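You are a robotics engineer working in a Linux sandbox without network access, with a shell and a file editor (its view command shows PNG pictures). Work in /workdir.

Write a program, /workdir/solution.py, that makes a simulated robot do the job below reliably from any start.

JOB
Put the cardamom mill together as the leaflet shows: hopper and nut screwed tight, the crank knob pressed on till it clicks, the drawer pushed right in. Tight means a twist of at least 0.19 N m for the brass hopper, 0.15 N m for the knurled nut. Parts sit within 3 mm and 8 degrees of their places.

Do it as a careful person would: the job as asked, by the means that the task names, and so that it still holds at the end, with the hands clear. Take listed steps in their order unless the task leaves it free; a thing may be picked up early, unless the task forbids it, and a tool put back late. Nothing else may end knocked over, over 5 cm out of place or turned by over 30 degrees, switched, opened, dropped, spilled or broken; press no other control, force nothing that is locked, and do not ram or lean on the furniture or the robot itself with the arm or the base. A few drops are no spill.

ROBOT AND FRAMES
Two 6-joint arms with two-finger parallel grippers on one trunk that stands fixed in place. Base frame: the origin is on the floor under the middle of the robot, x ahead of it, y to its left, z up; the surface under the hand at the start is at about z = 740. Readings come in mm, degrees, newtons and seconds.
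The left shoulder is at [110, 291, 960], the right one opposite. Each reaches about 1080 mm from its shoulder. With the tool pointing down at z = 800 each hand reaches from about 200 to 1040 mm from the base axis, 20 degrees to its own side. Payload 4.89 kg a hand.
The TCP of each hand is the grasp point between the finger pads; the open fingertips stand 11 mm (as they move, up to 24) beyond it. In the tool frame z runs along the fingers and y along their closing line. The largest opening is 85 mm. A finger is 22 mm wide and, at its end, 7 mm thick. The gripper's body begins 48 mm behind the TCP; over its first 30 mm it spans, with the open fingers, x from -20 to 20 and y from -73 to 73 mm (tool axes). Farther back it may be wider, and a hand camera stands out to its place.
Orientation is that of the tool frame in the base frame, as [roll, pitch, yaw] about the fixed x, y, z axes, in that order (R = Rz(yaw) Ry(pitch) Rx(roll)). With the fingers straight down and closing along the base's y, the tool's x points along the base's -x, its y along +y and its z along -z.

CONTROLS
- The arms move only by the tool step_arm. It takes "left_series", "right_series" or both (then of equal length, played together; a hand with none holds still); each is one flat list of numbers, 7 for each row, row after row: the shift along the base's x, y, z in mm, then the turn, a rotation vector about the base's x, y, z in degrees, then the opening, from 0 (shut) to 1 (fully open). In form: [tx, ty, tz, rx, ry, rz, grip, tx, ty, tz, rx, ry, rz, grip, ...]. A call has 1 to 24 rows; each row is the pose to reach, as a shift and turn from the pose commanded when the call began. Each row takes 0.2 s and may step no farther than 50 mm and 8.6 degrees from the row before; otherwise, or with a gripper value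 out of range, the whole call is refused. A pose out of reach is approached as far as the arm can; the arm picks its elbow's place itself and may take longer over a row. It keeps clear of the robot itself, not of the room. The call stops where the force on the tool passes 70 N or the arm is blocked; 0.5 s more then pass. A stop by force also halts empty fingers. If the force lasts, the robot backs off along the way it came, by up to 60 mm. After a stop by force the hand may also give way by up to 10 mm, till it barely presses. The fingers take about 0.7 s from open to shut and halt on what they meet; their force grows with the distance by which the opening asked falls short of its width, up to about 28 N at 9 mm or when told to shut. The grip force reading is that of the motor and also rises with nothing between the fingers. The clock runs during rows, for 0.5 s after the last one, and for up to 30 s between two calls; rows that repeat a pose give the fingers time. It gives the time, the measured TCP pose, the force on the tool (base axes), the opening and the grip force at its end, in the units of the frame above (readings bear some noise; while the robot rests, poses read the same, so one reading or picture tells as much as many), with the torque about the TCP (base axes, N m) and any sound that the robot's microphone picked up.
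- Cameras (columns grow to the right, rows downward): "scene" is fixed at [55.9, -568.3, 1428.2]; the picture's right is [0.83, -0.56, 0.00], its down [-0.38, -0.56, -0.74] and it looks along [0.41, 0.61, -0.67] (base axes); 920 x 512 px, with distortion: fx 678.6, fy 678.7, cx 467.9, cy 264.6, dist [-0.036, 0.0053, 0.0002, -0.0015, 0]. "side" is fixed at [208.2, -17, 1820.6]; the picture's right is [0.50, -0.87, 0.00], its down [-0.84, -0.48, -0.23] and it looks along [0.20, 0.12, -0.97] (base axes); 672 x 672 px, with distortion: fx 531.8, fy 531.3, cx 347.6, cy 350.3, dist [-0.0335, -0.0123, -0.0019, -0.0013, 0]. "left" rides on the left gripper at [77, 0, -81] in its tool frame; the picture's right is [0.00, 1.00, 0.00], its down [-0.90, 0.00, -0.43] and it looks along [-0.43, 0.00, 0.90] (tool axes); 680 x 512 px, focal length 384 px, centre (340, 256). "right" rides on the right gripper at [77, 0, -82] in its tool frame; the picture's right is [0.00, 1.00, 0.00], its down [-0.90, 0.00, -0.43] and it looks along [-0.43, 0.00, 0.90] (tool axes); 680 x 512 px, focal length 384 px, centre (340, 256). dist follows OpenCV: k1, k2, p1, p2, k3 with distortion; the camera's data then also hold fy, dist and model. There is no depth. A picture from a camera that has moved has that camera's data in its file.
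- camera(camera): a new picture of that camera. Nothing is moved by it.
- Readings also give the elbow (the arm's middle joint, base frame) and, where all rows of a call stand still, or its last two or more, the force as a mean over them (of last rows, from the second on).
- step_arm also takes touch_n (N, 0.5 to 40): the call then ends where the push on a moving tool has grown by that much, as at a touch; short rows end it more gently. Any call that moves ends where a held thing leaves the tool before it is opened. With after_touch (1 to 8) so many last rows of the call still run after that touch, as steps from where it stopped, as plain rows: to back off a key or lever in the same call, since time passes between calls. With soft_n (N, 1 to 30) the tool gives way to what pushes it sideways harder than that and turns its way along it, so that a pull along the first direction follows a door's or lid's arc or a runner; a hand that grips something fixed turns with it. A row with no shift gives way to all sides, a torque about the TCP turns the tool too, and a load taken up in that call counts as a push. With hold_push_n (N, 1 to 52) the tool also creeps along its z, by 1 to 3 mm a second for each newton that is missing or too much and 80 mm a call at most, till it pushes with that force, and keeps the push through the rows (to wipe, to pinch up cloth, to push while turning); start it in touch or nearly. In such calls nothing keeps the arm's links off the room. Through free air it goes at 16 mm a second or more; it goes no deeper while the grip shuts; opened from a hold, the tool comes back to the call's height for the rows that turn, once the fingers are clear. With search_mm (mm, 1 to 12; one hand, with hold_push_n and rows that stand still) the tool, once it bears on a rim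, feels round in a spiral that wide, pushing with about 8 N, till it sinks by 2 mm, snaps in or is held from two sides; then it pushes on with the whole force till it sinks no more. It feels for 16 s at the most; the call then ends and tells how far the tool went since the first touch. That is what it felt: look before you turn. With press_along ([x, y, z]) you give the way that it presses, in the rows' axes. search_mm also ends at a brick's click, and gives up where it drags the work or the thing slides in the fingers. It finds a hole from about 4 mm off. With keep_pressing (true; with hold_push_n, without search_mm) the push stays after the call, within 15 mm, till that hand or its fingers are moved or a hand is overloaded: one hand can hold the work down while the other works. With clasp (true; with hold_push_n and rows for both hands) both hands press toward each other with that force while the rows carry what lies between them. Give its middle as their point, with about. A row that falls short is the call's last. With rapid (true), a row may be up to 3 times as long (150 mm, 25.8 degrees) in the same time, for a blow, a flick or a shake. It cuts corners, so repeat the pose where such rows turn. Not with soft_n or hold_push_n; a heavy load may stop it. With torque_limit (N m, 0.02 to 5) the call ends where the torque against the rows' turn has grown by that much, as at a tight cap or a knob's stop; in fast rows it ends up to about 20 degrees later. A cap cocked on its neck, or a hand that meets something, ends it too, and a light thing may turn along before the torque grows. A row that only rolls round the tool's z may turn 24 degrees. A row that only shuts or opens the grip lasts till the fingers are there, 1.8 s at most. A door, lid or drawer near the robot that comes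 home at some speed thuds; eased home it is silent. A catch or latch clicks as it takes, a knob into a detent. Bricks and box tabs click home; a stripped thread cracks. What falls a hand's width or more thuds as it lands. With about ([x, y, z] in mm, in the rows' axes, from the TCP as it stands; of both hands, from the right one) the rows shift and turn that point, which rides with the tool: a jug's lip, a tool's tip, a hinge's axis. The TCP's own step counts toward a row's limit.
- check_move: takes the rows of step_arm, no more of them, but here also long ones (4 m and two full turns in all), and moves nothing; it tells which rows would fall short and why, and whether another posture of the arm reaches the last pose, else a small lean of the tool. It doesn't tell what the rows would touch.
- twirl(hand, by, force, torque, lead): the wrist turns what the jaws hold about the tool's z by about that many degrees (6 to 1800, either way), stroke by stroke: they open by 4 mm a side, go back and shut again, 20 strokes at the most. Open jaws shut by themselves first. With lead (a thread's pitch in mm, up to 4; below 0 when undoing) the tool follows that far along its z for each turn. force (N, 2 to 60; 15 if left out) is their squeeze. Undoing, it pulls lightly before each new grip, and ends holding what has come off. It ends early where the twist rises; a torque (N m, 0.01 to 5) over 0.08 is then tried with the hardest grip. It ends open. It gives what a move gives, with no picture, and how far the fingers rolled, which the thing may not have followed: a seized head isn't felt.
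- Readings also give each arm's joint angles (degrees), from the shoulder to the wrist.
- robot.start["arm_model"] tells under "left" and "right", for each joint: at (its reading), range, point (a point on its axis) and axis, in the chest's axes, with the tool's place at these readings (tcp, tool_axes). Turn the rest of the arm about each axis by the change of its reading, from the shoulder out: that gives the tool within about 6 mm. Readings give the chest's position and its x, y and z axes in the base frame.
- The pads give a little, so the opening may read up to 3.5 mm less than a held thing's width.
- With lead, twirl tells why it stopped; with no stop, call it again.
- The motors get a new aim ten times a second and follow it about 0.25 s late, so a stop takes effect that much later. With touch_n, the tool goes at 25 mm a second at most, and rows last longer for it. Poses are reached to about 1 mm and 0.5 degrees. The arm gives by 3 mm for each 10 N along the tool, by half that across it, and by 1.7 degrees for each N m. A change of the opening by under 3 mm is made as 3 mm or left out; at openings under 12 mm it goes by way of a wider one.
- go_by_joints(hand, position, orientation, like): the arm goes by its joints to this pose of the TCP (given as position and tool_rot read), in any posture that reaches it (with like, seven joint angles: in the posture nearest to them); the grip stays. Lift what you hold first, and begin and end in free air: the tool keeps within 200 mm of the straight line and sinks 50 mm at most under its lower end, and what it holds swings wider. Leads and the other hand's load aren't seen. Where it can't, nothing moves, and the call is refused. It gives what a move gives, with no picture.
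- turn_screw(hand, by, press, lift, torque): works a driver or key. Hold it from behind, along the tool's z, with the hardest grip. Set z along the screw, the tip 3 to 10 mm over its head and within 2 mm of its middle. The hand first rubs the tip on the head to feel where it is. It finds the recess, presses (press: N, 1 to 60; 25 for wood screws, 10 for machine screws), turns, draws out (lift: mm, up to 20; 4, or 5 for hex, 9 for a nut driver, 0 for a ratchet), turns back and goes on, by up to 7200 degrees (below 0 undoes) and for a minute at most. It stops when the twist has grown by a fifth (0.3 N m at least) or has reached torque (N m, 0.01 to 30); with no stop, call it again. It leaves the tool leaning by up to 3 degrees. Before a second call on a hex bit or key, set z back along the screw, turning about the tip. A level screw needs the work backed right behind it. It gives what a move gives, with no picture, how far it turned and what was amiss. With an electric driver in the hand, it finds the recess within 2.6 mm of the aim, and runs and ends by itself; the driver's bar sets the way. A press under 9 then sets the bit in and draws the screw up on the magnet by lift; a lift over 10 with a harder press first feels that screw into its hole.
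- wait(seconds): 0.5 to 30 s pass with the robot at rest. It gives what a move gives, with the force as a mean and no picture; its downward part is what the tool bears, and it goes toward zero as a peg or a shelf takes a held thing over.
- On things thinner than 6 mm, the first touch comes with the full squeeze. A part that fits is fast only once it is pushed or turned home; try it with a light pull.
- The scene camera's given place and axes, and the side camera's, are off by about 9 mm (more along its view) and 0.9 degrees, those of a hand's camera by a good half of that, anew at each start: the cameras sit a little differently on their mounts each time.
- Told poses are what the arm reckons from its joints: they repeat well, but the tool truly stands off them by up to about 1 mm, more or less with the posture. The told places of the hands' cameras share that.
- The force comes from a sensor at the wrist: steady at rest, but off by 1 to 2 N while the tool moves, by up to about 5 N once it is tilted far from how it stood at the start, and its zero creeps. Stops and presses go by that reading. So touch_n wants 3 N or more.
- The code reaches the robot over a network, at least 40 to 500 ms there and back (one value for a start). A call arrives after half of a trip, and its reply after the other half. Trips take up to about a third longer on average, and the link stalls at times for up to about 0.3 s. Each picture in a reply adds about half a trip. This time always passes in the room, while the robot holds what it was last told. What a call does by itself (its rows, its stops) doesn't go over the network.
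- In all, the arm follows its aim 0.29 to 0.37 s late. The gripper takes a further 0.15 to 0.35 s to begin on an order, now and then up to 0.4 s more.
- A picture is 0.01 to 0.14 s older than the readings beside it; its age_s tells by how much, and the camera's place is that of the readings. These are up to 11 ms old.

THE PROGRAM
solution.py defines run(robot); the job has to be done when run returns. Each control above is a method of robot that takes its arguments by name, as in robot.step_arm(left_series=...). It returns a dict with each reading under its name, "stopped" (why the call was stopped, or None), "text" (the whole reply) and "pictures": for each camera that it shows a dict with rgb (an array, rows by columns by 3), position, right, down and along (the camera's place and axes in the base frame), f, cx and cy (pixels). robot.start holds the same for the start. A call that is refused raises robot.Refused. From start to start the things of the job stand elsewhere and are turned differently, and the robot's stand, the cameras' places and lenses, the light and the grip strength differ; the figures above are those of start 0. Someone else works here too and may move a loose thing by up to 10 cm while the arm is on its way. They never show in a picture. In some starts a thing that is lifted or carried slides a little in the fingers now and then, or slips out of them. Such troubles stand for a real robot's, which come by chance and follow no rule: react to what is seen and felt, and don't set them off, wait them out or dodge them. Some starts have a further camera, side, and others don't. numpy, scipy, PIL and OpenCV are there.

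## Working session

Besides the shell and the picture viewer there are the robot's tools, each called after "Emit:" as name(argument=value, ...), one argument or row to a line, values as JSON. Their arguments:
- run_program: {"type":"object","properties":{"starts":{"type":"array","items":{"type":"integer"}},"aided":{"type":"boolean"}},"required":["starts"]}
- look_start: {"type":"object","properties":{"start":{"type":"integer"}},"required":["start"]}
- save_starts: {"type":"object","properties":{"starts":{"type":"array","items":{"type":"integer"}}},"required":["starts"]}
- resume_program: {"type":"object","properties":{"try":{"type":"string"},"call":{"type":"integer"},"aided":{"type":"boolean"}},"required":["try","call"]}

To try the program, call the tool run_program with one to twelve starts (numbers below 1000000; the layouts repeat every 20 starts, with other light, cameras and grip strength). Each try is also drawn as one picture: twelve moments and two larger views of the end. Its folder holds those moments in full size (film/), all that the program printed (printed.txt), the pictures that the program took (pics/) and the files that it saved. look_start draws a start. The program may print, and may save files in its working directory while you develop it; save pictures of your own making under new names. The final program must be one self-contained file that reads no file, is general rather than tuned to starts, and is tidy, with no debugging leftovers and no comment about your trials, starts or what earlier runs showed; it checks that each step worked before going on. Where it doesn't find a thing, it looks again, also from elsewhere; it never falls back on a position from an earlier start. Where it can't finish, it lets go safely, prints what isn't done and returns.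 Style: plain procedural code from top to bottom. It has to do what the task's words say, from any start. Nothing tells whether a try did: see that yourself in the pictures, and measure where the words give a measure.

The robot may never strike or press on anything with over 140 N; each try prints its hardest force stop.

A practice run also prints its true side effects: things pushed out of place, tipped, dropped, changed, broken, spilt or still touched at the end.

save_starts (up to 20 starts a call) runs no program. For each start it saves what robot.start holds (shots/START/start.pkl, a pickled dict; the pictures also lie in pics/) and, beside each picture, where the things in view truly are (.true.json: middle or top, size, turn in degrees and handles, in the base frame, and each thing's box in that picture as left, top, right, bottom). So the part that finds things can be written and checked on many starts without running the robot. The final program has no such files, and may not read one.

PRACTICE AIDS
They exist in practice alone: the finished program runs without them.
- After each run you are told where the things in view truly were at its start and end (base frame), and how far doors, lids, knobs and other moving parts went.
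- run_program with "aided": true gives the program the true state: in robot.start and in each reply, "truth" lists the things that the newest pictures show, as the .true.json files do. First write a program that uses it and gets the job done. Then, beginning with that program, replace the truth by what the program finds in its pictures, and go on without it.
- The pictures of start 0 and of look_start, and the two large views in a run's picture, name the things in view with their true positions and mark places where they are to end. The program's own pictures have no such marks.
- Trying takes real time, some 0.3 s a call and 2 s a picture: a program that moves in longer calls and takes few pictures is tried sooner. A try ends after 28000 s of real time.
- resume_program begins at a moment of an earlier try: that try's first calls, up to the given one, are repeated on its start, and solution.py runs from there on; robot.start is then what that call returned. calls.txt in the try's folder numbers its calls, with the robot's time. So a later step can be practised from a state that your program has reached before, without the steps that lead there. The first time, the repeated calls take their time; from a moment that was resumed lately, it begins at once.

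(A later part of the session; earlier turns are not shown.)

Emit:
run_program(
  starts=[175,179,180,181,185,186,189,191,192,198],
)

```text
start 175: the program ran to its end; ended at 1106 s after 530 calls; force stops 0; side effects: none; picture: runs/035_start175/film.png
truly, at the start (base frame, mm): mill cabinet middle [504.0, 84.0, 783.0], turned -129.0 degrees; mill shaft middle [568.0, -92.0, 815.0], turned -89.0 degrees; cone burr middle [598.0, -201.0, 763.0], turned 90.0 degrees; ring burr middle [549.0, 340.0, 761.0], turned 73.0 degrees; bearing ring middle [397.0, 265.0, 757.0], turned 92.0 degrees; hopper lid middle [466.0, 436.0, 753.0], turned -151.0 degrees; crank arm middle [349.0, -177.0, 770.0], turned 102.0 degrees; thick washer middle [418.0, -95.0, 760.0], turned -89.0 degrees; mill drawer middle [320.0, 420.0, 767.0], turned -145.0 degrees; brass hopper middle [566.0, 476.0, 769.0], turned 144.0 degrees; knurled nut middle [493.0, -94.0, 757.0], turned 91.0 degrees; crank knob middle [495.0, -178.0, 767.0], turned 91.0 degrees; bamboo board middle [455.0, 335.0, 745.0], turned -90.0 degrees; draining board middle [459.0, -136.0, 753.0], turned -89.0 degrees; leaflet middle [798.0, 63.0, 873.0], turned -97.0 degrees
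truly, at the end (base frame, mm): mill cabinet middle [505.0, 84.0, 783.0], turned -140.0 degrees; mill shaft middle [505.0, 84.0, 861.0], turned 123.0 degrees; cone burr middle [505.0, 84.0, 829.0], turned -125.0 degrees; ring burr middle [505.0, 85.0, 827.0], turned 41.0 degrees; bearing ring middle [505.0, 84.0, 875.0], turned -142.0 degrees; hopper lid middle [505.0, 84.0, 887.0], turned -158.0 degrees; crank arm middle [479.0, 62.0, 911.0], turned -140.0 degrees; thick washer middle [505.0, 83.0, 914.0], turned 73.0 degrees; mill drawer middle [496.0, 96.0, 771.0], turned -140.0 degrees; brass hopper middle [505.0, 84.0, 845.0], turned 158.0 degrees; knurled nut middle [504.0, 83.0, 923.0], turned -90.0 degrees; crank knob middle [451.0, 38.0, 922.0], turned 169.0 degrees
drawer: the right arm can't get there
drawer: the right arm can't get there
drawer: the right arm can't get there
drawer: the right arm can't get there
drawer: the right arm can't get there
drawer: the right arm can't get there
drawer: the right arm can't get there
drawer: the right arm can't get there
drawer: the drawer slipped out
The mill is put together.

start 179: the program ran to its end; ended at 1026 s after 364 calls; force stops 0; side effects: none; picture: runs/035_start179/film.png
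truly, at the start (base frame, mm): mill cabinet middle [759.0, -30.0, 783.0], turned 9.0 degrees; mill shaft middle [843.0, -188.0, 815.0], turned -93.0 degrees; cone burr middle [802.0, -361.0, 753.0], turned -112.0 degrees; ring burr middle [830.0, 194.0, 761.0], turned 113.0 degrees; bearing ring middle [543.0, 140.0, 755.0], turned 155.0 degrees; hopper lid middle [686.0, 389.0, 745.0], turned 94.0 degrees; crank arm middle [619.0, -361.0, 752.0], turned -22.0 degrees; thick washer middle [693.0, -181.0, 760.0], turned -93.0 degrees; mill drawer middle [662.0, 195.0, 767.0], turned -106.0 degrees; brass hopper middle [810.0, 308.0, 779.0], turned -44.0 degrees; knurled nut middle [738.0, -172.0, 757.0], turned -73.0 degrees; crank knob middle [800.0, -301.0, 763.0], turned -95.0 degrees; draining board middle [731.0, -225.0, 753.0], turned -93.0 degrees; bamboo board middle [695.0, 232.0, 745.0], turned -92.0 degrees
truly, at the end (base frame, mm): mill cabinet middle [759.0, -30.0, 783.0], turned 9.0 degrees; mill shaft middle [843.0, -188.0, 815.0], turned -93.0 degrees; cone burr middle [802.0, -361.0, 753.0], turned -112.0 degrees; ring burr middle [830.0, 194.0, 761.0], turned 113.0 degrees; bearing ring middle [543.0, 140.0, 755.0], turned 155.0 degrees; hopper lid middle [686.0, 389.0, 745.0], turned 94.0 degrees; crank arm middle [619.0, -361.0, 752.0], turned -22.0 degrees; thick washer middle [693.0, -181.0, 760.0], turned -93.0 degrees; mill drawer middle [662.0, 195.0, 767.0], turned -106.0 degrees; brass hopper middle [810.0, 308.0, 779.0], turned -44.0 degrees; knurled nut middle [738.0, -172.0, 757.0], turned -73.0 degrees; crank knob middle [800.0, -301.0, 763.0], turned -95.0 degrees
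shaft: there is no way to take the shaft as it lies
shaft: the shaft isn't found
shaft: there is no way to take the shaft as it lies
shaft: there is no way to take the shaft as it lies
shaft: the shaft isn't found
shaft: there is no way to take the shaft as it lies
shaft: there is no way to take the shaft as it lies
shaft: there is no way to take the shaft as it lies
shaft: the shaft isn't found
shaft: there is no way to take the shaft as it lies
shaft: there is no way to take the shaft as it lies
shaft: the shaft isn't found
Not done: shaft, cone burr, ring burr, hopper, bearing ring, lid, crank, washer, nut, knob, crank's direction, drawer, last check of the crank

start 180: the program ran to its end; ended at 928 s after 422 calls; force stops 0; side effects: none; picture: runs/035_start180/film.png
truly, at the start (base frame, mm): mill cabinet middle [482.0, 92.0, 783.0], turned -84.0 degrees; mill shaft middle [515.0, -83.0, 815.0], turned -90.0 degrees; cone burr middle [578.0, -221.0, 753.0], turned -50.0 degrees; ring burr middle [544.0, 286.0, 761.0], turned -132.0 degrees; bearing ring middle [438.0, 275.0, 757.0], turned -95.0 degrees; hopper lid middle [304.0, 429.0, 755.0], turned -54.0 degrees; crank arm middle [368.0, -220.0, 760.0], turned 47.0 degrees; thick washer middle [365.0, -83.0, 760.0], turned -90.0 degrees; mill drawer middle [268.0, 311.0, 767.0], turned 116.0 degrees; brass hopper middle [508.0, 477.0, 769.0], turned -60.0 degrees; knurled nut middle [429.0, -100.0, 757.0], turned 13.0 degrees; crank knob middle [440.0, -167.0, 767.0], turned 90.0 degrees; leaflet middle [721.0, 98.0, 873.0], turned -83.0 degrees; bamboo board middle [405.0, 335.0, 745.0], turned -90.0 degrees; draining board middle [405.0, -125.0, 753.0], turned -90.0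 degrees
truly, at the end (base frame, mm): mill cabinet middle [485.0, 92.0, 783.0], turned -95.0 degrees; mill shaft middle [485.0, 92.0, 861.0], turned 167.0 degrees; cone burr middle [485.0, 92.0, 829.0], turned 176.0 degrees; ring burr middle [484.0, 92.0, 827.0], turned 85.0 degrees; bearing ring middle [485.0, 92.0, 875.0], turned -95.0 degrees; hopper lid middle [485.0, 92.0, 887.0], turned -14.0 degrees; crank arm middle [482.0, 57.0, 912.0], turned -95.0 degrees; thick washer middle [485.0, 91.0, 914.0], turned 115.0 degrees; mill drawer middle [470.0, 93.0, 771.0], turned -96.0 degrees; brass hopper middle [485.0, 92.0, 845.0], turned -22.0 degrees; knurled nut middle [485.0, 91.0, 923.0], turned -127.0 degrees; crank knob middle [479.0, 21.0, 923.0], turned 179.0 degrees
The mill is put together.

start 181: the program ran to its end; ended at 1124 s after 448 calls; force stops 0; side effects: none; picture: runs/035_start181/film.png
truly, at the start (base frame, mm): mill cabinet middle [484.0, 44.0, 783.0], turned 174.0 degrees; mill shaft middle [515.0, -133.0, 815.0], turned -90.0 degrees; cone burr middle [389.0, -239.0, 763.0], turned -95.0 degrees; ring burr middle [516.0, 254.0, 761.0], turned 93.0 degrees; bearing ring middle [416.0, 233.0, 757.0], turned -91.0 degrees; hopper lid middle [406.0, 314.0, 755.0], turned -22.0 degrees; crank arm middle [304.0, -279.0, 759.0], turned -126.0 degrees; thick washer middle [365.0, -133.0, 760.0], turned -90.0 degrees; mill drawer middle [276.0, 206.0, 767.0], turned 72.0 degrees; brass hopper middle [502.0, 325.0, 779.0], turned 89.0 degrees; knurled nut middle [412.0, -142.0, 757.0], turned -155.0 degrees; crank knob middle [400.0, -284.0, 753.0], turned 180.0 degrees; bamboo board middle [396.0, 281.0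, 745.0], turned -91.0 degrees; leaflet middle [718.0, 124.0, 873.0], turned -101.0 degrees; draining board middle [405.0, -175.0, 753.0], turned -90.0 degrees
truly, at the end (base frame, mm): mill cabinet middle [484.0, 43.0, 783.0], turned 160.0 degrees; mill shaft middle [483.0, 43.0, 861.0], turned -28.0 degrees; cone burr middle [483.0, 43.0, 829.0], turned 25.0 degrees; ring burr middle [483.0, 43.0, 827.0], turned -21.0 degrees; bearing ring middle [483.0, 43.0, 875.0], turned 158.0 degrees; hopper lid middle [483.0, 43.0, 887.0], turned 7.0 degrees; crank arm middle [450.0, 55.0, 911.0], turned 160.0 degrees; thick washer middle [482.0, 43.0, 914.0], turned 32.0 degrees; mill drawer middle [488.0, 57.0, 771.0], turned 160.0 degrees; brass hopper middle [484.0, 43.0, 845.0], turned 113.0 degrees; knurled nut middle [482.0, 43.0, 923.0], turned 6.0 degrees; crank knob middle [416.0, 68.0, 922.0], turned 20.0 degrees
The mill is put together.

start 185: the program ran to its end; ended at 1010 s after 503 calls; force stops 0; side effects: none; picture: runs/035_start185/film.png
truly, at the start (base frame, mm): mill cabinet middle [533.0, -39.0, 783.0], turned -62.0 degrees; mill shaft middle [565.0, -233.0, 815.0], turned -90.0 degrees; cone burr middle [414.0, -383.0, 753.0], turned -131.0 degrees; ring burr middle [662.0, 225.0, 751.0], turned -5.0 degrees; bearing ring middle [467.0, 162.0, 757.0], turned 173.0 degrees; hopper lid middle [347.0, 250.0, 755.0], turned -59.0 degrees; crank arm middle [529.0, -389.0, 758.0], turned 98.0 degrees; thick washer middle [415.0, -233.0, 760.0], turned -90.0 degrees; mill drawer middle [323.0, 117.0, 767.0], turned -96.0 degrees; brass hopper middle [551.0, 332.0, 769.0], turned -49.0 degrees; knurled nut middle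 [490.0, -233.0, 757.0], turned 90.0 degrees; crank knob middle [474.0, -339.0, 763.0], turned -60.0 degrees; leaflet middle [758.0, -38.0, 873.0], turned -91.0 degrees; draining board middle [455.0, -275.0, 753.0], turned -90.0 degrees; bamboo board middle [452.0, 187.0, 745.0], turned -85.0 degrees
truly, at the end (base frame, mm): mill cabinet middle [533.0, -38.0, 783.0], turned -71.0 degrees; mill shaft middle [534.0, -39.0, 861.0], turned -167.0 degrees; cone burr middle [534.0, -38.0, 829.0], turned 139.0 degrees; ring burr middle [533.0, -38.0, 827.0], turned -71.0 degrees; bearing ring middle [533.0, -39.0, 875.0], turned -67.0 degrees; hopper lid middle [534.0, -39.0, 887.0], turned -65.0 degrees; crank arm middle [546.0, -72.0, 911.0], turned -70.0 degrees; thick washer middle [535.0, -40.0, 914.0], turned 103.0 degrees; mill drawer middle [519.0, -44.0, 771.0], turned -71.0 degrees; brass hopper middle [533.0, -38.0, 845.0], turned 3.0 degrees; knurled nut middle [535.0, -40.0, 923.0], turned -4.0 degrees; crank knob middle [558.0, -106.0, 922.0], turned 124.0 degrees
The mill is put together.

start 186: the program ran to its end; ended at 960 s after 439 calls; force stops 0; side effects: none; picture: runs/035_start186/film.png
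truly, at the start (base frame, mm): mill cabinet middle [604.0, -51.0, 783.0], turned -87.0 degrees; mill shaft middle [615.0, -183.0, 815.0], turned -90.0 degrees; cone burr middle [542.0, -323.0, 753.0], turned -2.0 degrees; ring burr middle [700.0, 323.0, 751.0], turned 135.0 degrees; bearing ring middle [489.0, 204.0, 757.0], turned 82.0 degrees; hopper lid middle [415.0, 342.0, 753.0], turned -53.0 degrees; crank arm middle [477.0, -339.0, 758.0], turned -103.0 degrees; thick washer middle [465.0, -183.0, 760.0], turned -90.0 degrees; mill drawer middle [388.0, 218.0, 767.0], turned 95.0 degrees; brass hopper middle [569.0, 351.0, 774.0], turned -81.0 degrees; knurled nut middle [512.0, -214.0, 757.0], turned -19.0 degrees; crank knob middle [540.0, -267.0, 767.0], turned 90.0 degrees; draining board middle [505.0, -225.0, 753.0], turned -90.0 degrees; bamboo board middle [495.0, 232.0, 745.0], turned -95.0 degrees; leaflet middle [806.0, -32.0, 873.0], turned -90.0 degrees
truly, at the end (base frame, mm): mill cabinet middle [605.0, -51.0, 783.0], turned -94.0 degrees; mill shaft middle [605.0, -51.0, 861.0], turned 168.0 degrees; cone burr middle [605.0, -51.0, 829.0], turned 174.0 degrees; ring burr middle [604.0, -51.0, 827.0], turned 86.0 degrees; bearing ring middle [605.0, -51.0, 875.0], turned 85.0 degrees; hopper lid middle [605.0, -51.0, 887.0], turned -89.0 degrees; crank arm middle [602.0, -86.0, 911.0], turned -95.0 degrees; thick washer middle [605.0, -52.0, 914.0], turned 94.0 degrees; mill drawer middle [590.0, -49.0, 771.0], turned -94.0 degrees; brass hopper middle [605.0, -51.0, 845.0], turned -41.0 degrees; knurled nut middle [605.0, -52.0, 923.0], turned -131.0 degrees; crank knob middle [599.0, -122.0, 922.0], turned -151.0 degrees
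The mill is put together.

start 189: the program ran to its end; ended at 1257 s after 541 calls; force stops 0; side effects: none; picture: runs/035_start189/film.png
truly, at the start (base frame, mm): mill cabinet middle [598.0, -5.0, 783.0], turned -65.0 degrees; mill shaft middle [615.0, -183.0, 815.0], turned -90.0 degrees; cone burr middle [583.0, -271.0, 763.0], turned -124.0 degrees; ring burr middle [684.0, 266.0, 751.0], turned -90.0 degrees; bearing ring middle [553.0, 176.0, 757.0], turned -69.0 degrees; hopper lid middle [580.0, 378.0, 745.0], turned 93.0 degrees; crank arm middle [503.0, -305.0, 762.0], turned -84.0 degrees; thick washer middle [465.0, -183.0, 760.0], turned -90.0 degrees; mill drawer middle [398.0, 225.0, 767.0], turned 57.0 degrees; brass hopper middle [610.0, 280.0, 779.0], turned 90.0 degrees; knurled nut middle [527.0, -224.0, 757.0], turned 168.0 degrees; crank knob middle [554.0, -339.0, 753.0], turned -90.0 degrees; bamboo board middle [505.0, 235.0, 745.0], turned -90.0 degrees; draining board middle [505.0, -225.0, 753.0], turned -90.0 degrees
truly, at the end (base frame, mm): mill cabinet middle [600.0, -4.0, 783.0], turned -73.0 degrees; mill shaft middle [600.0, -4.0, 861.0], turned -79.0 degrees; cone burr middle [600.0, -4.0, 829.0], turned 108.0 degrees; ring burr middle [600.0, -4.0, 827.0], turned -72.0 degrees; bearing ring middle [600.0, -4.0, 875.0], turned -76.0 degrees; hopper lid middle [599.0, -4.0, 887.0], turned 66.0 degrees; crank arm middle [611.0, -38.0, 911.0], turned -72.0 degrees; thick washer middle [600.0, -5.0, 914.0], turned 122.0 degrees; mill drawer middle [585.0, -9.0, 771.0], turned -73.0 degrees; brass hopper middle [600.0, -4.0, 845.0], turned 158.0 degrees; knurled nut middle [600.0, -6.0,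 923.0], turned 62.0 degrees; crank knob middle [622.0, -72.0, 922.0], turned 93.0 degrees
ring burr: the ring burr isn't where it was
hopper: the hopper slipped out
The mill is put together.

start 191: the program ran to its end; ended at 1116 s after 484 calls; force stops 0; side effects: none; picture: runs/035_start191/film.png
truly, at the start (base frame, mm): mill cabinet middle [475.0, -41.0, 783.0], turned -33.0 degrees; mill shaft middle [515.0, -233.0, 815.0], turned -90.0 degrees; cone burr middle [445.0, -381.0, 753.0], turned 26.0 degrees; ring burr middle [541.0, 166.0, 761.0], turned 41.0 degrees; bearing ring middle [425.0, 137.0, 757.0], turned -90.0 degrees; hopper lid middle [371.0, 356.0, 745.0], turned -14.0 degrees; crank arm middle [379.0, -384.0, 758.0], turned -77.0 degrees; thick washer middle [365.0, -233.0, 760.0], turned -90.0 degrees; mill drawer middle [304.0, 182.0, 767.0], turned 28.0 degrees; brass hopper middle [481.0, 320.0, 769.0], turned 161.0 degrees; knurled nut middle [440.0, -233.0, 757.0], turned 90.0 degrees; crank knob middle [440.0, -317.0, 767.0], turned 90.0 degrees; draining board middle [405.0, -275.0, 753.0], turned -90.0 degrees; leaflet middle [709.0, 22.0, 873.0], turned -96.0 degrees; bamboo board middle [405.0, 185.0, 745.0], turned -90.0 degrees
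truly, at the end (base frame, mm): mill cabinet middle [476.0, -40.0, 783.0], turned -40.0 degrees; mill shaft middle [477.0, -41.0, 861.0], turned -137.0 degrees; cone burr middle [476.0, -41.0, 829.0], turned -73.0 degrees; ring burr middle [475.0, -41.0, 827.0], turned -41.0 degrees; bearing ring middle [476.0, -41.0, 875.0], turned -39.0 degrees; hopper lid middle [476.0, -41.0, 887.0], turned -45.0 degrees; crank arm middle [504.0, -64.0, 911.0], turned -40.0 degrees; thick washer middle [478.0, -41.0, 914.0], turned 177.0 degrees; mill drawer middle [465.0, -51.0, 771.0], turned -40.0 degrees; brass hopper middle [476.0, -40.0, 845.0], turned -147.0 degrees; knurled nut middle [478.0, -42.0, 923.0], turned 6.0 degrees; crank knob middle [531.0, -87.0, 922.0], turned -63.0 degrees
nut: the nut slipped out
The mill is put together.

start 192: the program ran to its end; ended at 1111 s after 547 calls; force stops 0; side effects: none; picture: runs/035_start192/film.png
truly, at the start (base frame, mm): mill cabinet middle [725.0, 7.0, 783.0], turned 173.0 degrees; mill shaft middle [715.0, -183.0, 815.0], turned -90.0 degrees; cone burr middle [485.0, -324.0, 753.0], turned 164.0 degrees; ring burr middle [718.0, 175.0, 761.0], turned 76.0 degrees; bearing ring middle [623.0, 186.0, 757.0], turned -90.0 degrees; hopper lid middle [621.0, 348.0, 751.0], turned -92.0 degrees; crank arm middle [772.0, -327.0, 752.0], turned 2.0 degrees; thick washer middle [565.0, -183.0, 760.0], turned -90.0 degrees; mill drawer middle [503.0, 168.0, 767.0], turned -4.0 degrees; brass hopper middle [708.0, 279.0, 779.0], turned 90.0 degrees; knurled nut middle [605.0, -259.0, 757.0], turned 9.0 degrees; crank knob middle [611.0, -338.0, 753.0], turned -154.0 degrees; draining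 board middle [605.0, -225.0, 753.0], turned -90.0 degrees; bamboo board middle [603.0, 234.0, 745.0], turned -90.0 degrees; leaflet middle [955.0, 6.0, 873.0], turned -100.0 degrees
truly, at the end (base frame, mm): mill cabinet middle [724.0, 5.0, 783.0], turned 160.0 degrees; mill shaft middle [724.0, 5.0, 861.0], turned 153.0 degrees; cone burr middle [724.0, 5.0, 829.0], turned -88.0 degrees; ring burr middle [724.0, 6.0, 827.0], turned -20.0 degrees; bearing ring middle [724.0, 5.0, 875.0], turned -22.0 degrees; hopper lid middle [724.0, 5.0, 887.0], turned -92.0 degrees; crank arm middle [691.0, 17.0, 911.0], turned 160.0 degrees; thick washer middle [723.0, 6.0, 914.0], turned -18.0 degrees; mill drawer middle [730.0, 20.0, 771.0], turned 161.0 degrees; brass hopper middle [724.0, 5.0, 845.0], turned 148.0 degrees; knurled nut middle [723.0, 6.0, 923.0], turned 135.0 degrees; crank knob middle [657.0, 30.0, 922.0], turned -52.0 degrees
The mill is put together.

start 198: the program ran to its end; ended at 1156 s after 546 calls; force stops 0; side effects: none; picture: runs/035_start198/film.png
truly, at the start (base frame, mm): mill cabinet middle [449.0, -59.0, 783.0], turned -85.0 degrees; mill shaft middle [515.0, -233.0, 815.0], turned -90.0 degrees; cone burr middle [369.0, -386.0, 752.0], turned -26.0 degrees; ring burr middle [565.0, 155.0, 758.0], turned 55.0 degrees; bearing ring middle [425.0, 137.0, 757.0], turned -90.0 degrees; hopper lid middle [416.0, 286.0, 753.0], turned 80.0 degrees; crank arm middle [539.0, -322.0, 762.0], turned 47.0 degrees; thick washer middle [365.0, -233.0, 760.0], turned -90.0 degrees; mill drawer middle [280.0, 157.0, 767.0], turned 25.0 degrees; brass hopper middle [510.0, 230.0, 779.0], turned 90.0 degrees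; knurled nut middle [454.0, -275.0, 757.0], turned -1.0 degrees; crank knob middle [428.0, -390.0, 753.0], turned -31.0 degrees; leaflet middle [734.0, -152.0, 873.0], turned -84.0 degrees; bamboo board middle [405.0, 185.0, 745.0], turned -90.0 degrees; draining board middle [405.0, -275.0, 753.0], turned -90.0 degrees
truly, at the end (base frame, mm): mill cabinet middle [450.0, -61.0, 783.0], turned -99.0 degrees; mill shaft middle [450.0, -61.0, 861.0], turned 164.0 degrees; cone burr middle [450.0, -61.0, 829.0], turned -68.0 degrees; ring burr middle [449.0, -61.0, 827.0], turned 79.0 degrees; bearing ring middle [450.0, -61.0, 875.0], turned -96.0 degrees; hopper lid middle [450.0, -61.0, 887.0], turned 18.0 degrees; crank arm middle [444.0, -95.0, 911.0], turned -99.0 degrees; thick washer middle [450.0, -62.0, 914.0], turned 116.0 degrees; mill drawer middle [435.0, -58.0, 771.0], turned -99.0 degrees; brass hopper middle [450.0, -61.0, 845.0], turned 147.0 degrees; knurled nut middle [450.0, -62.0, 923.0], turned -122.0 degrees; crank knob middle [438.0, -131.0, 922.0], turned 72.0 degrees
hopper: the hopper slipped out
hopper: the hopper slipped out
The mill is put together.
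```

```bash
cd /workdir; head -48 runs/035_start179/log.txt | cut -c1-200; echo; head -42 runs/034_start179/log.txt | grep -v flips | cut -c1-200 | tail -26
```

```text
[0 v0 c0] == survey cpu 0
[30 v6 c9] cal right [ 77.59  -7.42 -74.24] fingers [0.45 0.09 0.86] 0.97
[58 v12 c17] cal left [ 75.06   2.6  -72.22] fingers [-0.32  0.17 -0.04] 0.97
[58 v12 c17] flips draining board [0.54 0.32]
[58 v12 c17] search draining board [ 730.85 -226.48  737.6 ] yaw -92.7 tilt [ 0.13 -0.29] 0.54 before 0.18 [0.29 0.21 0.2  0.16 0.14] [ 0.13 -0.23  0.16]
[58 v12 c17] flips bamboo board [0.58]
[58 v12 c17] search bamboo board [696.16 232.48 737.91] yaw 88.3 tilt [ 0.19 -0.02] 0.58 before 0.18 [0.33 0.23 0.23 0.22] [ 0.11 -0.22  0.15]
[58 v12 c17] flips cabinet [1.04 1.08]
[58 v12 c17] search cabinet [760.23 -31.08 739.27] yaw 9.2 tilt [0.   0.18] 0.62 before 0.18 [0.31 0.13 0.13 0.08 0.02] [ 0.34 -0.17 -0.6 ]
[58 v12 c17] leaflet 16 [715.46 179.09 740.  ] yaw 129.7 tilt [0. 0.] 0.6025406548951137 (np.float64(-443.28303599051173), np.float64(85.52455747245087))
[58 v12 c17] flips drawer [0.21 0.21 0.39 0.39]
[58 v12 c17] flips drawer [0.22 0.2  0.39 0.4 ]
[58 v12 c17] other way drawer 0.25 0.25 [ 611.1  -177.52  743.58] yaw -3.3 tilt [3.84 8.92]
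[58 v12 c17] search drawer [ 611.23 -177.65  742.73] yaw -3.5 tilt [4.04 9.27] 0.25 before 0.18 [0.04 0.04 0.03 0.03 0.03] [ 0.13 -0.23  0.15]
[58 v12 c17] flips hopper [0.67 0.47]
[58 v12 c17] search hopper [810.72 309.11 750.06] yaw 95.4 tilt [-0.63 -0.36] 0.70 before 0.18 [0.3  0.3  0.29 0.29 0.29] [ 0.35 -1.31 -0.64]
[58 v12 c17] flips bearing ring [0.45 0.2 ]
[58 v12 c17] search bearing ring [685.71 389.51 735.64] yaw -92.2 tilt [ 0.  -0.4] 0.51 before 0.18 [0.11 0.09 0.05 0.04 0.03] [ 0.18 -0.21 -0.02]
[58 v12 c17] flips lid [0.69]
[58 v12 c17] search lid [685.75 389.44 740.32] yaw -175.1 tilt [0.1  0.09] 0.78 before 0.18 [0.42 0.39 0.25 0.16 0.07] [ 0.18 -0.21 -0.01]
[58 v12 c17] flips ring burr [0.63]
[58 v12 c17] search ring burr [831.  194.3 749.6] yaw -66.4 tilt [-0.27 -0.67] 0.66 before 0.18 [0.33 0.28 0.26 0.25 0.24] [-0.02  0.1   0.06]
[58 v12 c17] flips crank [0.63 0.26]
[58 v12 c17] search crank [ 587.52 -348.76  739.82] yaw -22.5 tilt [0.29 0.14] 0.63 before 0.18 [0.36 0.36 0.35 0.1 ] [ 0.93  0.1  -0.75]
[58 v12 c17] flips knob [0.68 0.38]
[58 v12 c17] search knob [ 798.39 -318.42  761.03] yaw 124.3 tilt [ 4.54 56.62] 0.71 before 0.18 [0.27 0.27 0.27 0.05 0.05] [ 0.38 -0.24 -0.64]
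[58 v12 c17] flips nut [0.56 0.32]
[58 v12 c17] search nut [ 738.21 -173.32  749.34] yaw 3.5 tilt [1.38 0.13] 0.65 before 0.18 [0.29 0.29 0.14] [ 0.21 -0.95 -0.29]
[58 v12 c17] flips cone burr [0.6  0.21]
[58 v12 c17] search cone burr [ 801.18 -362.25  740.19] yaw 7.9 tilt [-0.2   0.19] 0.63 before 0.18 [0.22 0.19 0.06 0.06 0.06] [-0.08  0.17 -0.85]
[58 v12 c17] flips washer [0.59]
[58 v12 c17] search washer [ 692.49 -182.24  757.8 ] yaw 0.1 tilt [2.54 3.21] 0.62 before 0.18 [0.31 0.31] [-0.05  0.11  0.15]
[58 v12 c17] flips shaft [0.42 0.41]
[58 v12 c17] flips shaft [0.25 0.2 ]
[58 v12 c17] other way shaft 0.42 0.25 [ 502.45 -209.51  756.  ] yaw 177.9 tilt [-5.72 55.46]
[58 v12 c17] search shaft [ 495.51 -211.24  739.25] yaw 179.5 tilt [ 0.1 57.3] 0.42 before 0.18 [0.17 0.17 0.16 0.16 0.13] [ 0.11 -0.14  0.19]
[58 v12 c17] == cabinet cpu 52
[58 v12 c17] cabinet out of sight
[58 v12 c17] flips cabinet [1.09 1.03]
[58 v12 c17] cabinet [760.24 -30.95 739.15] yaw 9.3 tilt [-0.01  0.01]
[58 v12 c17] == shaft pick cpu 53
[58 v12 c17] TROUBLE shaft there is no way to take the shaft as it lies
[93 v12 c18] == survey cpu 54
[142 v24 c33] still draining board 0.56 0.4
[142 v24 c33] still bamboo board 0.57 0.5
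[142 v24 c33] still cabinet 0.63 0.5
[142 v24 c33] still hopper 0.70 1.2
[142 v24 c33] still bearing ring 0.72 2.8

[0 v0 c0] == survey cpu 0
[29 v6 c9] cal right [ 77.67  -7.37 -74.17] fingers [ 0.27 -0.09 -0.3 ] 0.97
[58 v12 c17] cal left [ 75.1    2.45 -72.21] fingers [ 0.1   0.15 -1.15] 0.97
[58 v12 c17] search draining board [ 731.02 -226.48  737.65] yaw -92.7 tilt [ 0.04 -0.29] 0.55 before 0.18 [0.3  0.21 0.2  0.16 0.14] [ 0.13 -0.23  0.16]
[58 v12 c17] search bamboo board [696.03 232.5  738.25] yaw 88.4 tilt [ 0.16 -0.04] 0.57 before 0.18 [0.32 0.22 0.22 0.21] [ 0.11 -0.22  0.14]
[58 v12 c17] search cabinet [760.72 -31.24 738.96] yaw 9.2 tilt [-0.01  0.15] 0.61 before 0.18 [0.32 0.13 0.13 0.08 0.02] [ 0.34 -0.17 -0.61]
[58 v12 c17] leaflet 12 [956.46   8.78 740.  ] yaw -90.2 tilt [0. 0.] 0.5765072751336519 (np.float64(-371.6936960584927), np.float64(279.7187105079763))
[58 v12 c17] search drawer [670.64 192.99 750.19] yaw -106.4 tilt [-0.16  0.39] 0.60 before 0.18 [0.3  0.21 0.2  0.19 0.16] [ 0.23 -0.28 -0.39]
[58 v12 c17] search hopper [810.48 309.25 750.38] yaw -0.1 tilt [-0.58 -0.3 ] 0.69 before 0.18 [0.29 0.29 0.28 0.28 0.27] [ 0.35 -1.23 -0.63]
[58 v12 c17] search bearing ring [545.21 141.94 747.99] yaw -25.0 tilt [-12.42 -16.  ] 0.74 before 0.18 [0.34 0.34 0.31 0.18 0.15] [-0.05  0.13 -0.73]
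[58 v12 c17] search lid [685.62 389.45 740.38] yaw -171.7 tilt [0.08 0.46] 0.75 before 0.18 [0.37 0.37 0.37 0.12 0.1 ] [ 0.18 -0.21 -0.02]
[58 v12 c17] search ring burr [831.23 194.42 749.64] yaw -65.9 tilt [-0.56 -0.8 ] 0.64 before 0.18 [0.31 0.25 0.24 0.24 0.24] [-0.01  0.09  0.06]
[58 v12 c17] search crank [ 587.6  -348.57  740.15] yaw -22.7 tilt [ 0.15 -0.78] 0.62 before 0.18 [0.35 0.35 0.35 0.22 0.11] [ 0.93  0.09 -0.75]
[58 v12 c17] search knob [ 798.78 -318.69  760.75] yaw 126.1 tilt [ 4.83 56.67] 0.72 before 0.18 [0.28 0.28 0.28 0.07 0.07] [ 0.38 -0.24 -0.66]
[58 v12 c17] search nut [ 737.89 -173.27  749.64] yaw -0.2 tilt [ 2.58 -0.02] 0.63 before 0.18 [0.28 0.28 0.13] [ 0.21 -0.95 -0.28]
[58 v12 c17] search cone burr [ 801.76 -362.52  740.15] yaw 8.4 tilt [-0.88  0.34] 0.67 before 0.18 [0.25 0.11 0.08 0.06 0.05] [-0.07  0.17 -0.85]
[58 v12 c17] search washer [ 692.76 -182.25  757.75] yaw 164.3 tilt [1.9  1.18] 0.62 before 0.18 [0.31 0.31] [-0.05  0.11  0.15]
[58 v12 c17] search shaft [ 844.89 -187.83  748.92] yaw -93.3 tilt [-0.61 -0.59] 0.55 before 0.18 [0.25 0.25 0.25 0.24 0.24] [ 0.12 -0.15 -0.18]
[58 v12 c17] == cabinet cpu 54
[110 v14 c21] cabinet [759.83 -31.   739.62] yaw 8.9 tilt [0. 0.] 0.63 moved [-0.85  0.38 -0.38]
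[110 v14 c21] cabinet [759.81 -31.05 739.51] yaw 8.9 tilt [-0.01  0.02]
[110 v14 c21] == shaft pick cpu 56
[124 v16 c24] close shaft [ 842.84 -189.11  748.95] yaw 86.9 tilt [ 0.07 -0.02] 0.69 unlike 0.7
[124 v16 c24] route shaft right True pick [ 838.97 -188.94  845.87   -0.51   -9.92  -10.49] place [759.8  -35.02 892.42  10.    -0.    73.56] 0.0
[131 v17 c26] close shaft [ 842.76 -189.06  749.01] yaw 87.0 tilt [ 0.12 -0.04] 0.65 unlike 0.7
[136 v17 c28] gripped shaft 9.9 off [-0.42  0.44 -0.09] F [ 0.1  1.2 -0.1]
```

```bash
cd /workdir && grep -n "drawer pick" -A200 runs/035_start175/log.txt | cut -c1-330 | grep -v "flips\|still" | head -70
```

```text
222:[862 v83 c220] == drawer pick cpu 115
224-[870 v85 c222] close drawer [324.78 414.02 749.76] yaw -145.3 tilt [-0.89 -0.68] 0.64 unlike 1.3
225-[870 v85 c222] route drawer left False pick [312.93 430.1  779.57  17.09  10.54 -68.78] place [345.01 380.   779.8    0.    20.   -14.16] 0.0
226-[875 v86 c224] close drawer [324.71 413.88 749.77] yaw -145.3 tilt [-0.57 -0.48] 0.75 unlike 1.4
227-[881 v86 c226] gripped drawer 56.2 off [-0.25  0.6  -0.73] F [ 0.2 -0.4  3.8]
228:[894 v86 c231] == drawer pick cpu 119
229-[899 v86 c233] check right hand would fall short: row 18, 19, 20, 21 (row 18: the arm would meet the other arm; short by 38.0 mm and 6.0 degrees; no clear posture reaches the last pose from here; it does with the tool turned by [0.0, 30.0, 0.0] degrees about the base axes)
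230-[899 v86 c233] TROUBLE drawer the right arm can't get there
231:[899 v86 c233] == drawer pick cpu 119
232-[899 v86 c233] check right hand would fall short: row 18, 19, 20, 21 (row 18: the arm would meet the other arm; short by 33.0 mm and 5.0 degrees; no clear posture reaches the last pose from here; it does with the tool turned by [0.0, 30.0, 0.0] degrees about the base axes)
233-[899 v86 c233] TROUBLE drawer the right arm can't get there
234:[899 v86 c233] == drawer pick cpu 120
235-[899 v86 c233] check right hand would fall short: row 17, 18, 19, 20, 21 (row 17: the arm would meet the other arm; short by 17.0 mm and 3.0 degrees; no clear posture reaches the last pose from here)
236-[899 v86 c233] TROUBLE drawer the right arm can't get there
237:[899 v86 c233] == drawer pick cpu 120
238-[899 v86 c233] check right hand would fall short: row 17, 18, 19, 20, 21 (row 17: the arm would meet the other arm; short by 16.0 mm and 3.0 degrees; no clear posture reaches the last pose from here)
239-[899 v86 c233] TROUBLE drawer the right arm can't get there
240:[899 v86 c233] == drawer pick cpu 121
241-[899 v86 c233] check right hand would fall short: row 17, 18, 19, 20, 21 (row 17: the arm would meet the other arm; short by 3.0 mm and 0.0 degrees; no clear posture reaches the last pose from here)
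242-[899 v86 c233] TROUBLE drawer the right arm can't get there
243:[899 v86 c233] == drawer pick cpu 121
244-[899 v86 c233] check right hand would fall short: row 15, 16, 17, 18, 19 (row 15: the arm would meet the other arm; short by 25.0 mm and 2.0 degrees; no clear posture reaches the last pose from here; it does with the tool turned by [0.0, 30.0, 0.0] degrees about the base axes)
245-[899 v86 c233] TROUBLE drawer the right arm can't get there
246:[899 v86 c233] == drawer pick cpu 121
247-[899 v86 c233] check right hand would fall short: row 15, 16, 17, 18 (row 15: the arm would meet the other arm; short by 9.0 mm and 1.0 degrees; no clear posture reaches the last pose from here; it does with the tool turned by [16.0, 21.0, 14.0] degrees about the base axes)
248-[899 v86 c233] TROUBLE drawer the right arm can't get there
249:[899 v86 c233] == drawer pick cpu 122
250-[899 v86 c233] check right hand would fall short: row 15, 16, 17, 18, 19 (row 15: the arm would meet the other arm; short by 35.0 mm and 2.0 degrees; no clear posture reaches the last pose from here)
251-[899 v86 c233] TROUBLE drawer the right arm can't get there
252:[899 v86 c233] == drawer pick cpu 122
254-[911 v88 c236] close drawer [365.5  381.29 749.4 ] yaw -90.7 tilt [-0.08 -1.43] 0.71 unlike 1.0
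255-[911 v88 c236] route drawer left False pick [342.65 380.81 779.83   1.54   9.92 -16.4 ] place [352.2  380.   780.46   0.    10.   -16.4 ] 0.0
256-[916 v89 c238] close drawer [365.55 381.19 749.49] yaw -90.7 tilt [-0.15 -1.11] 0.74 unlike 1.2
257-[921 v89 c240] gripped drawer 56.2 off [ 0.27 -0.5  -0.07] F [-0.9 -0.2  0.1]
258-[925 v89 c242]    call step_arm stopped in row 5 (left hand): the held thing left the tool; the commanded pose is now the measured one []
259-[925 v89 c242] TROUBLE drawer the drawer slipped out
260-[928 v89 c243] == survey cpu 125
265-[976 v101 c259] search drawer [351.53 405.44 750.32] yaw -107.7 tilt [-0.38 -1.83] 0.65 before 0.18 [0.32 0.3  0.27 0.24 0.21] [ 0.3  -0.35 -0.81]
266:[976 v101 c259] == drawer pick cpu 149
268-[1006 v103 c261] close drawer [351.19 404.82 749.54] yaw -107.5 tilt [-0.64 -1.47] 0.68 unlike 1.3
269-[1006 v103 c261] route drawer left False pick [329.1  410.9  779.92   4.46   8.9  -37.56] place [349.1  391.95 780.46   8.66   5.   -73.05] 0.0
270-[1011 v104 c263] close drawer [351.24 404.7  749.41] yaw -107.5 tilt [-0.74 -1.23] 0.70 unlike 1.4
271-[1017 v104 c265] gripped drawer 56.5 off [-0.1   0.02  0.01] F [-0.7  0.   0.1]
272:[1029 v104 c270] == drawer pick cpu 153
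274-[1034 v106 c273] close drawer [361.19 372.66 749.11] yaw -150.0 tilt [-0.32 -0.17] 0.68 unlike 1.5
275-[1034 v106 c273] route drawer left True pick [348.04 395.09 780.39   0.17  -0.32 -82.68] place [454.49 144.76 784.     0.07   0.02 -30.64] 0.0
276-[1038 v107 c275] close drawer [361.09 372.5  748.98] yaw -150.0 tilt [-0.21  0.01] 0.75 unlike 1.3
277-[1044 v107 c277] gripped drawer 56.2 off [-0.35  0.18  0.21] F [-0.3 -0.4  0.5]
278-[1046 v107 c278] == drawer put cpu 155
279-[1049 v108 c279] held drawer | [-0.74 -0.03 -0.13] [ 0.24 -0.04  0.41] 0.72 | [-0.72 -0.01 -0.13] [ 0.2  -0.09  0.41] 0.73
280-[1049 v108 c279] cabinet out of sight
281-[1053 v108 c281] slide [ -0.11 -85.24  14.35] F [-1.   0.6 -0.1]
282-[1059 v108 c284] slide [  0.62 -76.25  13.86] F [-0.6 -0.8  0.1]
283-[1064 v108 c287] slide [ -0.33 -85.08  13.79] F [-0.6 -0.4 -0.7]
284-[1071 v108 c290] slide [  0.2  -54.55  14.73] F [-1.4  0.4 -1.1]
285-[1072 v108 c291] == drawer push cpu 155
286-[1086 v108 c296] pushed [  0.39 -74.04  24.62] [-4.4  3.3  0.6]
287-[1090 v108 c298] == drawer inspect cpu 155
288-[1096 v110 c301] cabinet [505.44  84.76 738.63] yaw -139.5 tilt [ 0.02 -0.07] 0.71 moved [0.37 0.77 0.01]
289-[1096 v110 c301] inspect drawer [-0.79 -5.94 12.97] yaw 0.3 tilt [0.81 0.67] far 0.2 score 0.54
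290-[1096 v110 c301] == crank turn cpu 156
291-[1101 v112 c303] cabinet [505.28  85.21 738.59] yaw -139.4 tilt [ 0.02 -0.07] 0.79 moved [-0.17 -0.45 -0.04]
292-[1101 v112 c303] kept/swept | [ 71.67  -0.2  184.26] 0.70 | [ 71.72  -0.22 182.93] 0.66
293-[1101 v112 c303] crank [  1.64   0.25 160.86] yaw -0.6 tilt [0.09 0.56] heading -140.0 0.70
294-[1101 v112 c303] crank off by 0.3 [ 1.06 -0.4 ]
```

```bash
cd /workdir && cat src/f_cal.py | sed -n 1,85p; grep -H "\] leaflet" runs/03[2-5]*/log.txt | sed 's/np.float64//g' | awk '{printf "%s %s ", substr($1,6,12), $5; for(i=6;i<=NF;i++) printf "%s ", substr($i,1,7); print ""}'
```

```text
# ---------------------------------------------------------------- how the hand cameras truly sit

NOMINAL_MOUNT = frame([76.8, 0, -81.25], rot(Y * -25.5) @ rot(Z * 90))
OPEN_FINGERS = shape([], 0.7, [line for s in (1, -1) for line in (
    [(-10.6, 42.6 * s, -22), (-10.6, 42.6 * s, 6)], [(-5.5, 42.6 * s, 10.85), (7.5, 42.6 * s, 10.85)],
    [(11.55, 43.87 * s, -24), (11.55, 43.87 * s, 6)], [(11.55, 48.96 * s, -24), (11.55, 48.96 * s, 6)],
    [(11.55, 44.5 * s, -26.77), (11.55, 48.5 * s, -26.77)])])


def features(view):
    if "features" in view:
        return view["features"]
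    grey = cv2.createCLAHE(2.0, (4, 4)).apply(cv2.cvtColor(view["picture"]["rgb"], cv2.COLOR_RGB2GRAY))
    finder = cv2.SIFT_create(1200, contrastThreshold=0.02, enable_precise_upscale=True)
    spots, looks = finder.detectAndCompute(grey, view["open"])
    pixels = np.array([spot.pt for spot in spots])
    rays = unit(np.c_[(pixels - view["centre"]) / view["f"], np.ones(len(pixels))])
    view["features"] = rays, np.sqrt(looks / looks.sum(1, keepdims=True))
    return view["features"]


def matched_rays(views):
    found, matches = [features(view) for view in views], []
    for i, (rays_a, looks_a) in enumerate(found):
        for j, (rays_b, looks_b) in enumerate(found[:i]):
            alike = looks_a @ looks_b.T
            mate, best, index = alike.argmax(1), alike.max(1), np.arange(len(alike))
            mutual = alike.argmax(0)[mate] == index
            alike[index, mate] = 0
            ok = mutual & (1 - best < 0.7 * (1 - alike.max(1)))
            matches.append(np.c_[np.tile([i, j], (ok.sum(), 1)), rays_a[ok], rays_b[mate[ok]]])
    return np.vstack(matches)


def cross_rays(cameras, matches):
    """By how many pixels each pair of rays misses, and the point where they come closest."""
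    first, second = cameras[matches[:, 0].astype(int)], cameras[matches[:, 1].astype(int)]
    a = np.einsum("nij,nj->ni", first[:, :3, :3], matches[:, 2:5])
    b = np.einsum("nij,nj->ni", second[:, :3, :3], matches[:, 5:])
    between, normal = second[:, :3, 3] - first[:, :3, 3], np.cross(a, b)
    size = norm(normal) + 1e-6
    far_a, far_b = ((np.cross(between, ray) * normal).sum(1) / size ** 2 for ray in (b, a))
    return 384 * (between * normal).sum(1) / size / np.hypot(far_a, far_b), first[:, :3, 3] + a * far_a[:, None], size


def adjust_mount(views, matches, mount, slack):
    """The camera's place on the hand that makes the rays of all views meet."""
    def nudge(x):
        return frame(x[:3], rot(x[3:6]))

    def cameras(x):
        return np.array([view["tool"] @ nudge(x[6 * k + 6:]) for k, view in enumerate(views)]) @ nudge(x) @ mount

    x = np.zeros(6 + 6 * len(views))
    stiffness = 1 / np.r_[[slack] * 3, [0.5] * 3, ([0.2] * 3 + [0.04] * 3) * len(views)] ** 2
    miss, points, _ = cross_rays(cameras(x), matches)
    matches = matches[(abs(miss) < 30) & (points[:, 2] > 650) & (points[:, 2] < 1040)]
    for spread in (10, 5, 2.5, 1.2, 0.6, 0.5, 0.4):
        miss = cross_rays(cameras(x), matches)[0]
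        J = np.array([cross_rays(cameras(x + 1e-4 * d), matches)[0] - miss for d in np.eye(len(x))]).T / 1e-4
        weight = 1 / (1 + (miss / spread) ** 2) ** 2 / (3 * spread ** 2)
        x -= np.linalg.solve(J.T @ (J * weight[:, None]) + np.diag(stiffness), J.T @ (weight * miss) + stiffness * x)
    return nudge(x) @ mount


def calibrate(hand, views):
    """Finds the camera's place from the room and from the open fingers, and the table's grey."""
    matches = matched_rays(views)
    mount = adjust_mount(views, matches, NOMINAL_MOUNT, 8)
    mean = sum(view["image"] for view in views) / len(views)  # only the fingers stay sharp in it
    steady = dict(views[0], image=mean, camera=mount, open=np.ones_like(views[0]["open"]))
    pose, score = best_fit(OPEN_FINGERS, [shift(x, 0, z) for x in (-2, 0, 2) for z in (-2, 0, 2)], [steady],
                           slack=(3, 3, 3, 0.12, 0.12, 0.12), prior=np.eye(4), pivot=mount[:3, 3])
    if score > 0.7:
        mount = adjust_mount(views, matches, inv(pose) @ mount, 0.1)
    log('cal', hand, mount[:3, 3], 'fingers', pose[:3, 3], '%.2f' % score)  # DEV
    state["mount"][hand] = mount
    state["grey"][hand] = np.median([view["image"][:300:4, ::4] for view in views], axis=(0, 1, 2))
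    for view in views:
        view.update(make_view(view["picture"], hand, view["tool"], 85))


def room_points(views):
    miss, points, angle = cross_rays(np.array([view["camera"] for view in views]), matched_rays(views))
    return points[(abs(miss) < 1.5) & (angle > 0.15)]
032_start140 640 [624.19 66.09 740. ] yaw -83.2 tilt [0. 0.] 0.57663 ((-244. (205.81 
032_start141 496 [618.74 138.37 740. ] yaw -101.4 tilt [0. 0.] 0.58177 ((-232. (219.98 
032_start145 409 [658.06 -7.93 740. ] yaw -90.4 tilt [0. 0.] 0.57766 ((-198. (255.28 
032_start148 623 [640.75 44.95 740. ] yaw -95.5 tilt [0. 0.] 0.58017 ((-232. (215.20 
032_start152 234 [858.39 22.17 740. ] yaw -99.4 tilt [0. 0.] 0.56208 ((-255. (225.87 
032_start154 533 [639.8 -58.83 740. ] yaw -89.3 tilt [0. 0.] 0.57641 ((-229. (224.39 
032_start156 653 [ 696.75 -150.78 740. ] yaw -82.3 tilt [0. 0.] 0.57950 ((-223. (249.96 
032_start158 441 [ 632.49 -134.23 740. ] yaw -83.3 tilt [0. 0.] 0.56850 ((-199. (254.08 
033_start142 517 [686.41 92.99 740. ] yaw -89.1 tilt [0. 0.] 0.57644 ((-179. (274.35 
033_start143 293 [845.87 39.23 740. ] yaw -102.1 tilt [0. 0.] 0.58152 ((-248. (208.96 
033_start144 446 [643.13 12.07 740. ] yaw -95.8 tilt [0. 0.] 0.58244 ((-220. (231.75 
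033_start146 434 [705.97 -14.29 740. ] yaw -89.9 tilt [0. 0.] 0.57289 ((-209. (243.56 
033_start147 505 [741.05 -94.12 740. ] yaw -71.7 tilt [0. 0.] 0.59569 ((-228. (248.36 
033_start148 605 [642.25 52.78 740. ] yaw -95.3 tilt [0. 0.] 0.58400 ((-230. (223.29 
033_start149 331 [752.04 -4.68 740. ] yaw -82.2 tilt [0. 0.] 0.57616 ((-197. (254.54 
033_start150 941 [654.38 58.09 740. ] yaw -82.7 tilt [0. 0.] 0.58127 ((-225. (227.79 
033_start151 630 [615.11 79.89 740. ] yaw -96.2 tilt [0. 0.] 0.57984 ((-184. (271.61 
034_start160 360 [621.32 81.92 740. ] yaw -83.3 tilt [0. 0.] 0.58355 ((-232. (223.58 
034_start162 446 [686.36 86.03 740. ] yaw -89.3 tilt [0. 0.] 0.57700 ((-185. (268.87 
034_start163 214 [843.17 29.54 740. ] yaw -102.3 tilt [0. 0.] 0.57139 ((-283. (205.47 
034_start164 484 [640.96 -2.03 740. ] yaw -95.9 tilt [0. 0.] 0.58222 ((-234. (212.80 
034_start168 693 [644.57 74.73 740. ] yaw -95.5 tilt [0. 0.] 0.57688 ((-207. (245.65 
034_start170 701 [653.93 65.22 740. ] yaw -82.9 tilt [0. 0.] 0.57929 ((-221. (234.27 
034_start173 420 [735.82 197.01 740. ] yaw -88.5 tilt [0. 0.] 0.58113 ((-166. (285.20 
034_start175 489 [700.74 92.49 740. ] yaw -96.6 tilt [0. 0.] 0.58253 ((-210. (236.03 
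034_start177 660 [652.25 -74.37 740. ] yaw -80.8 tilt [0. 0.] 0.57756 ((-207. (245.53 
034_start179 12 [956.46 8.78 740. ] yaw -90.2 tilt [0. 0.] 0.57650 ((-371. (279.71 
035_start175 519 [701.29 103.5 740. ] yaw -96.6 tilt [0. 0.] 0.59286 ((-199. (248.01 
035_start179 16 [715.46 179.09 740. ] yaw 129.7 tilt [0. 0.] 0.60254 ((-443. (85.524 
035_start180 544 [618.64 105.43 740. ] yaw -83.1 tilt [0. 0.] 0.58186 ((-208. (245.88 
035_start181 320 [618.74 141.59 740. ] yaw -101.5 tilt [0. 0.] 0.58096 ((-228. (225.01 
035_start185 340 [657.71 -7.06 740. ] yaw -90.4 tilt [0. 0.] 0.57516 ((-204. (254.00 
035_start186 261 [705.02 -41.32 740. ] yaw -90.2 tilt [0. 0.] 0.59137 ((-237. (214.76 
035_start189 283 [749.31 7.51 740. ] yaw -81.9 tilt [0. 0.] 0.59353 ((-184. (269.28 
035_start191 370 [614.1 68.08 740. ] yaw -96.6 tilt [0. 0.] 0.57358 ((-193. (259.97 
035_start192 322 [859.04 29.1 740. ] yaw -99.3 tilt [0. 0.] 0.57592 ((-244. (234.46 
035_start198 336 [ 631.67 -136.08 740. ] yaw -83.9 tilt [0. 0.] 0.58411 ((-232. (253.80 
```

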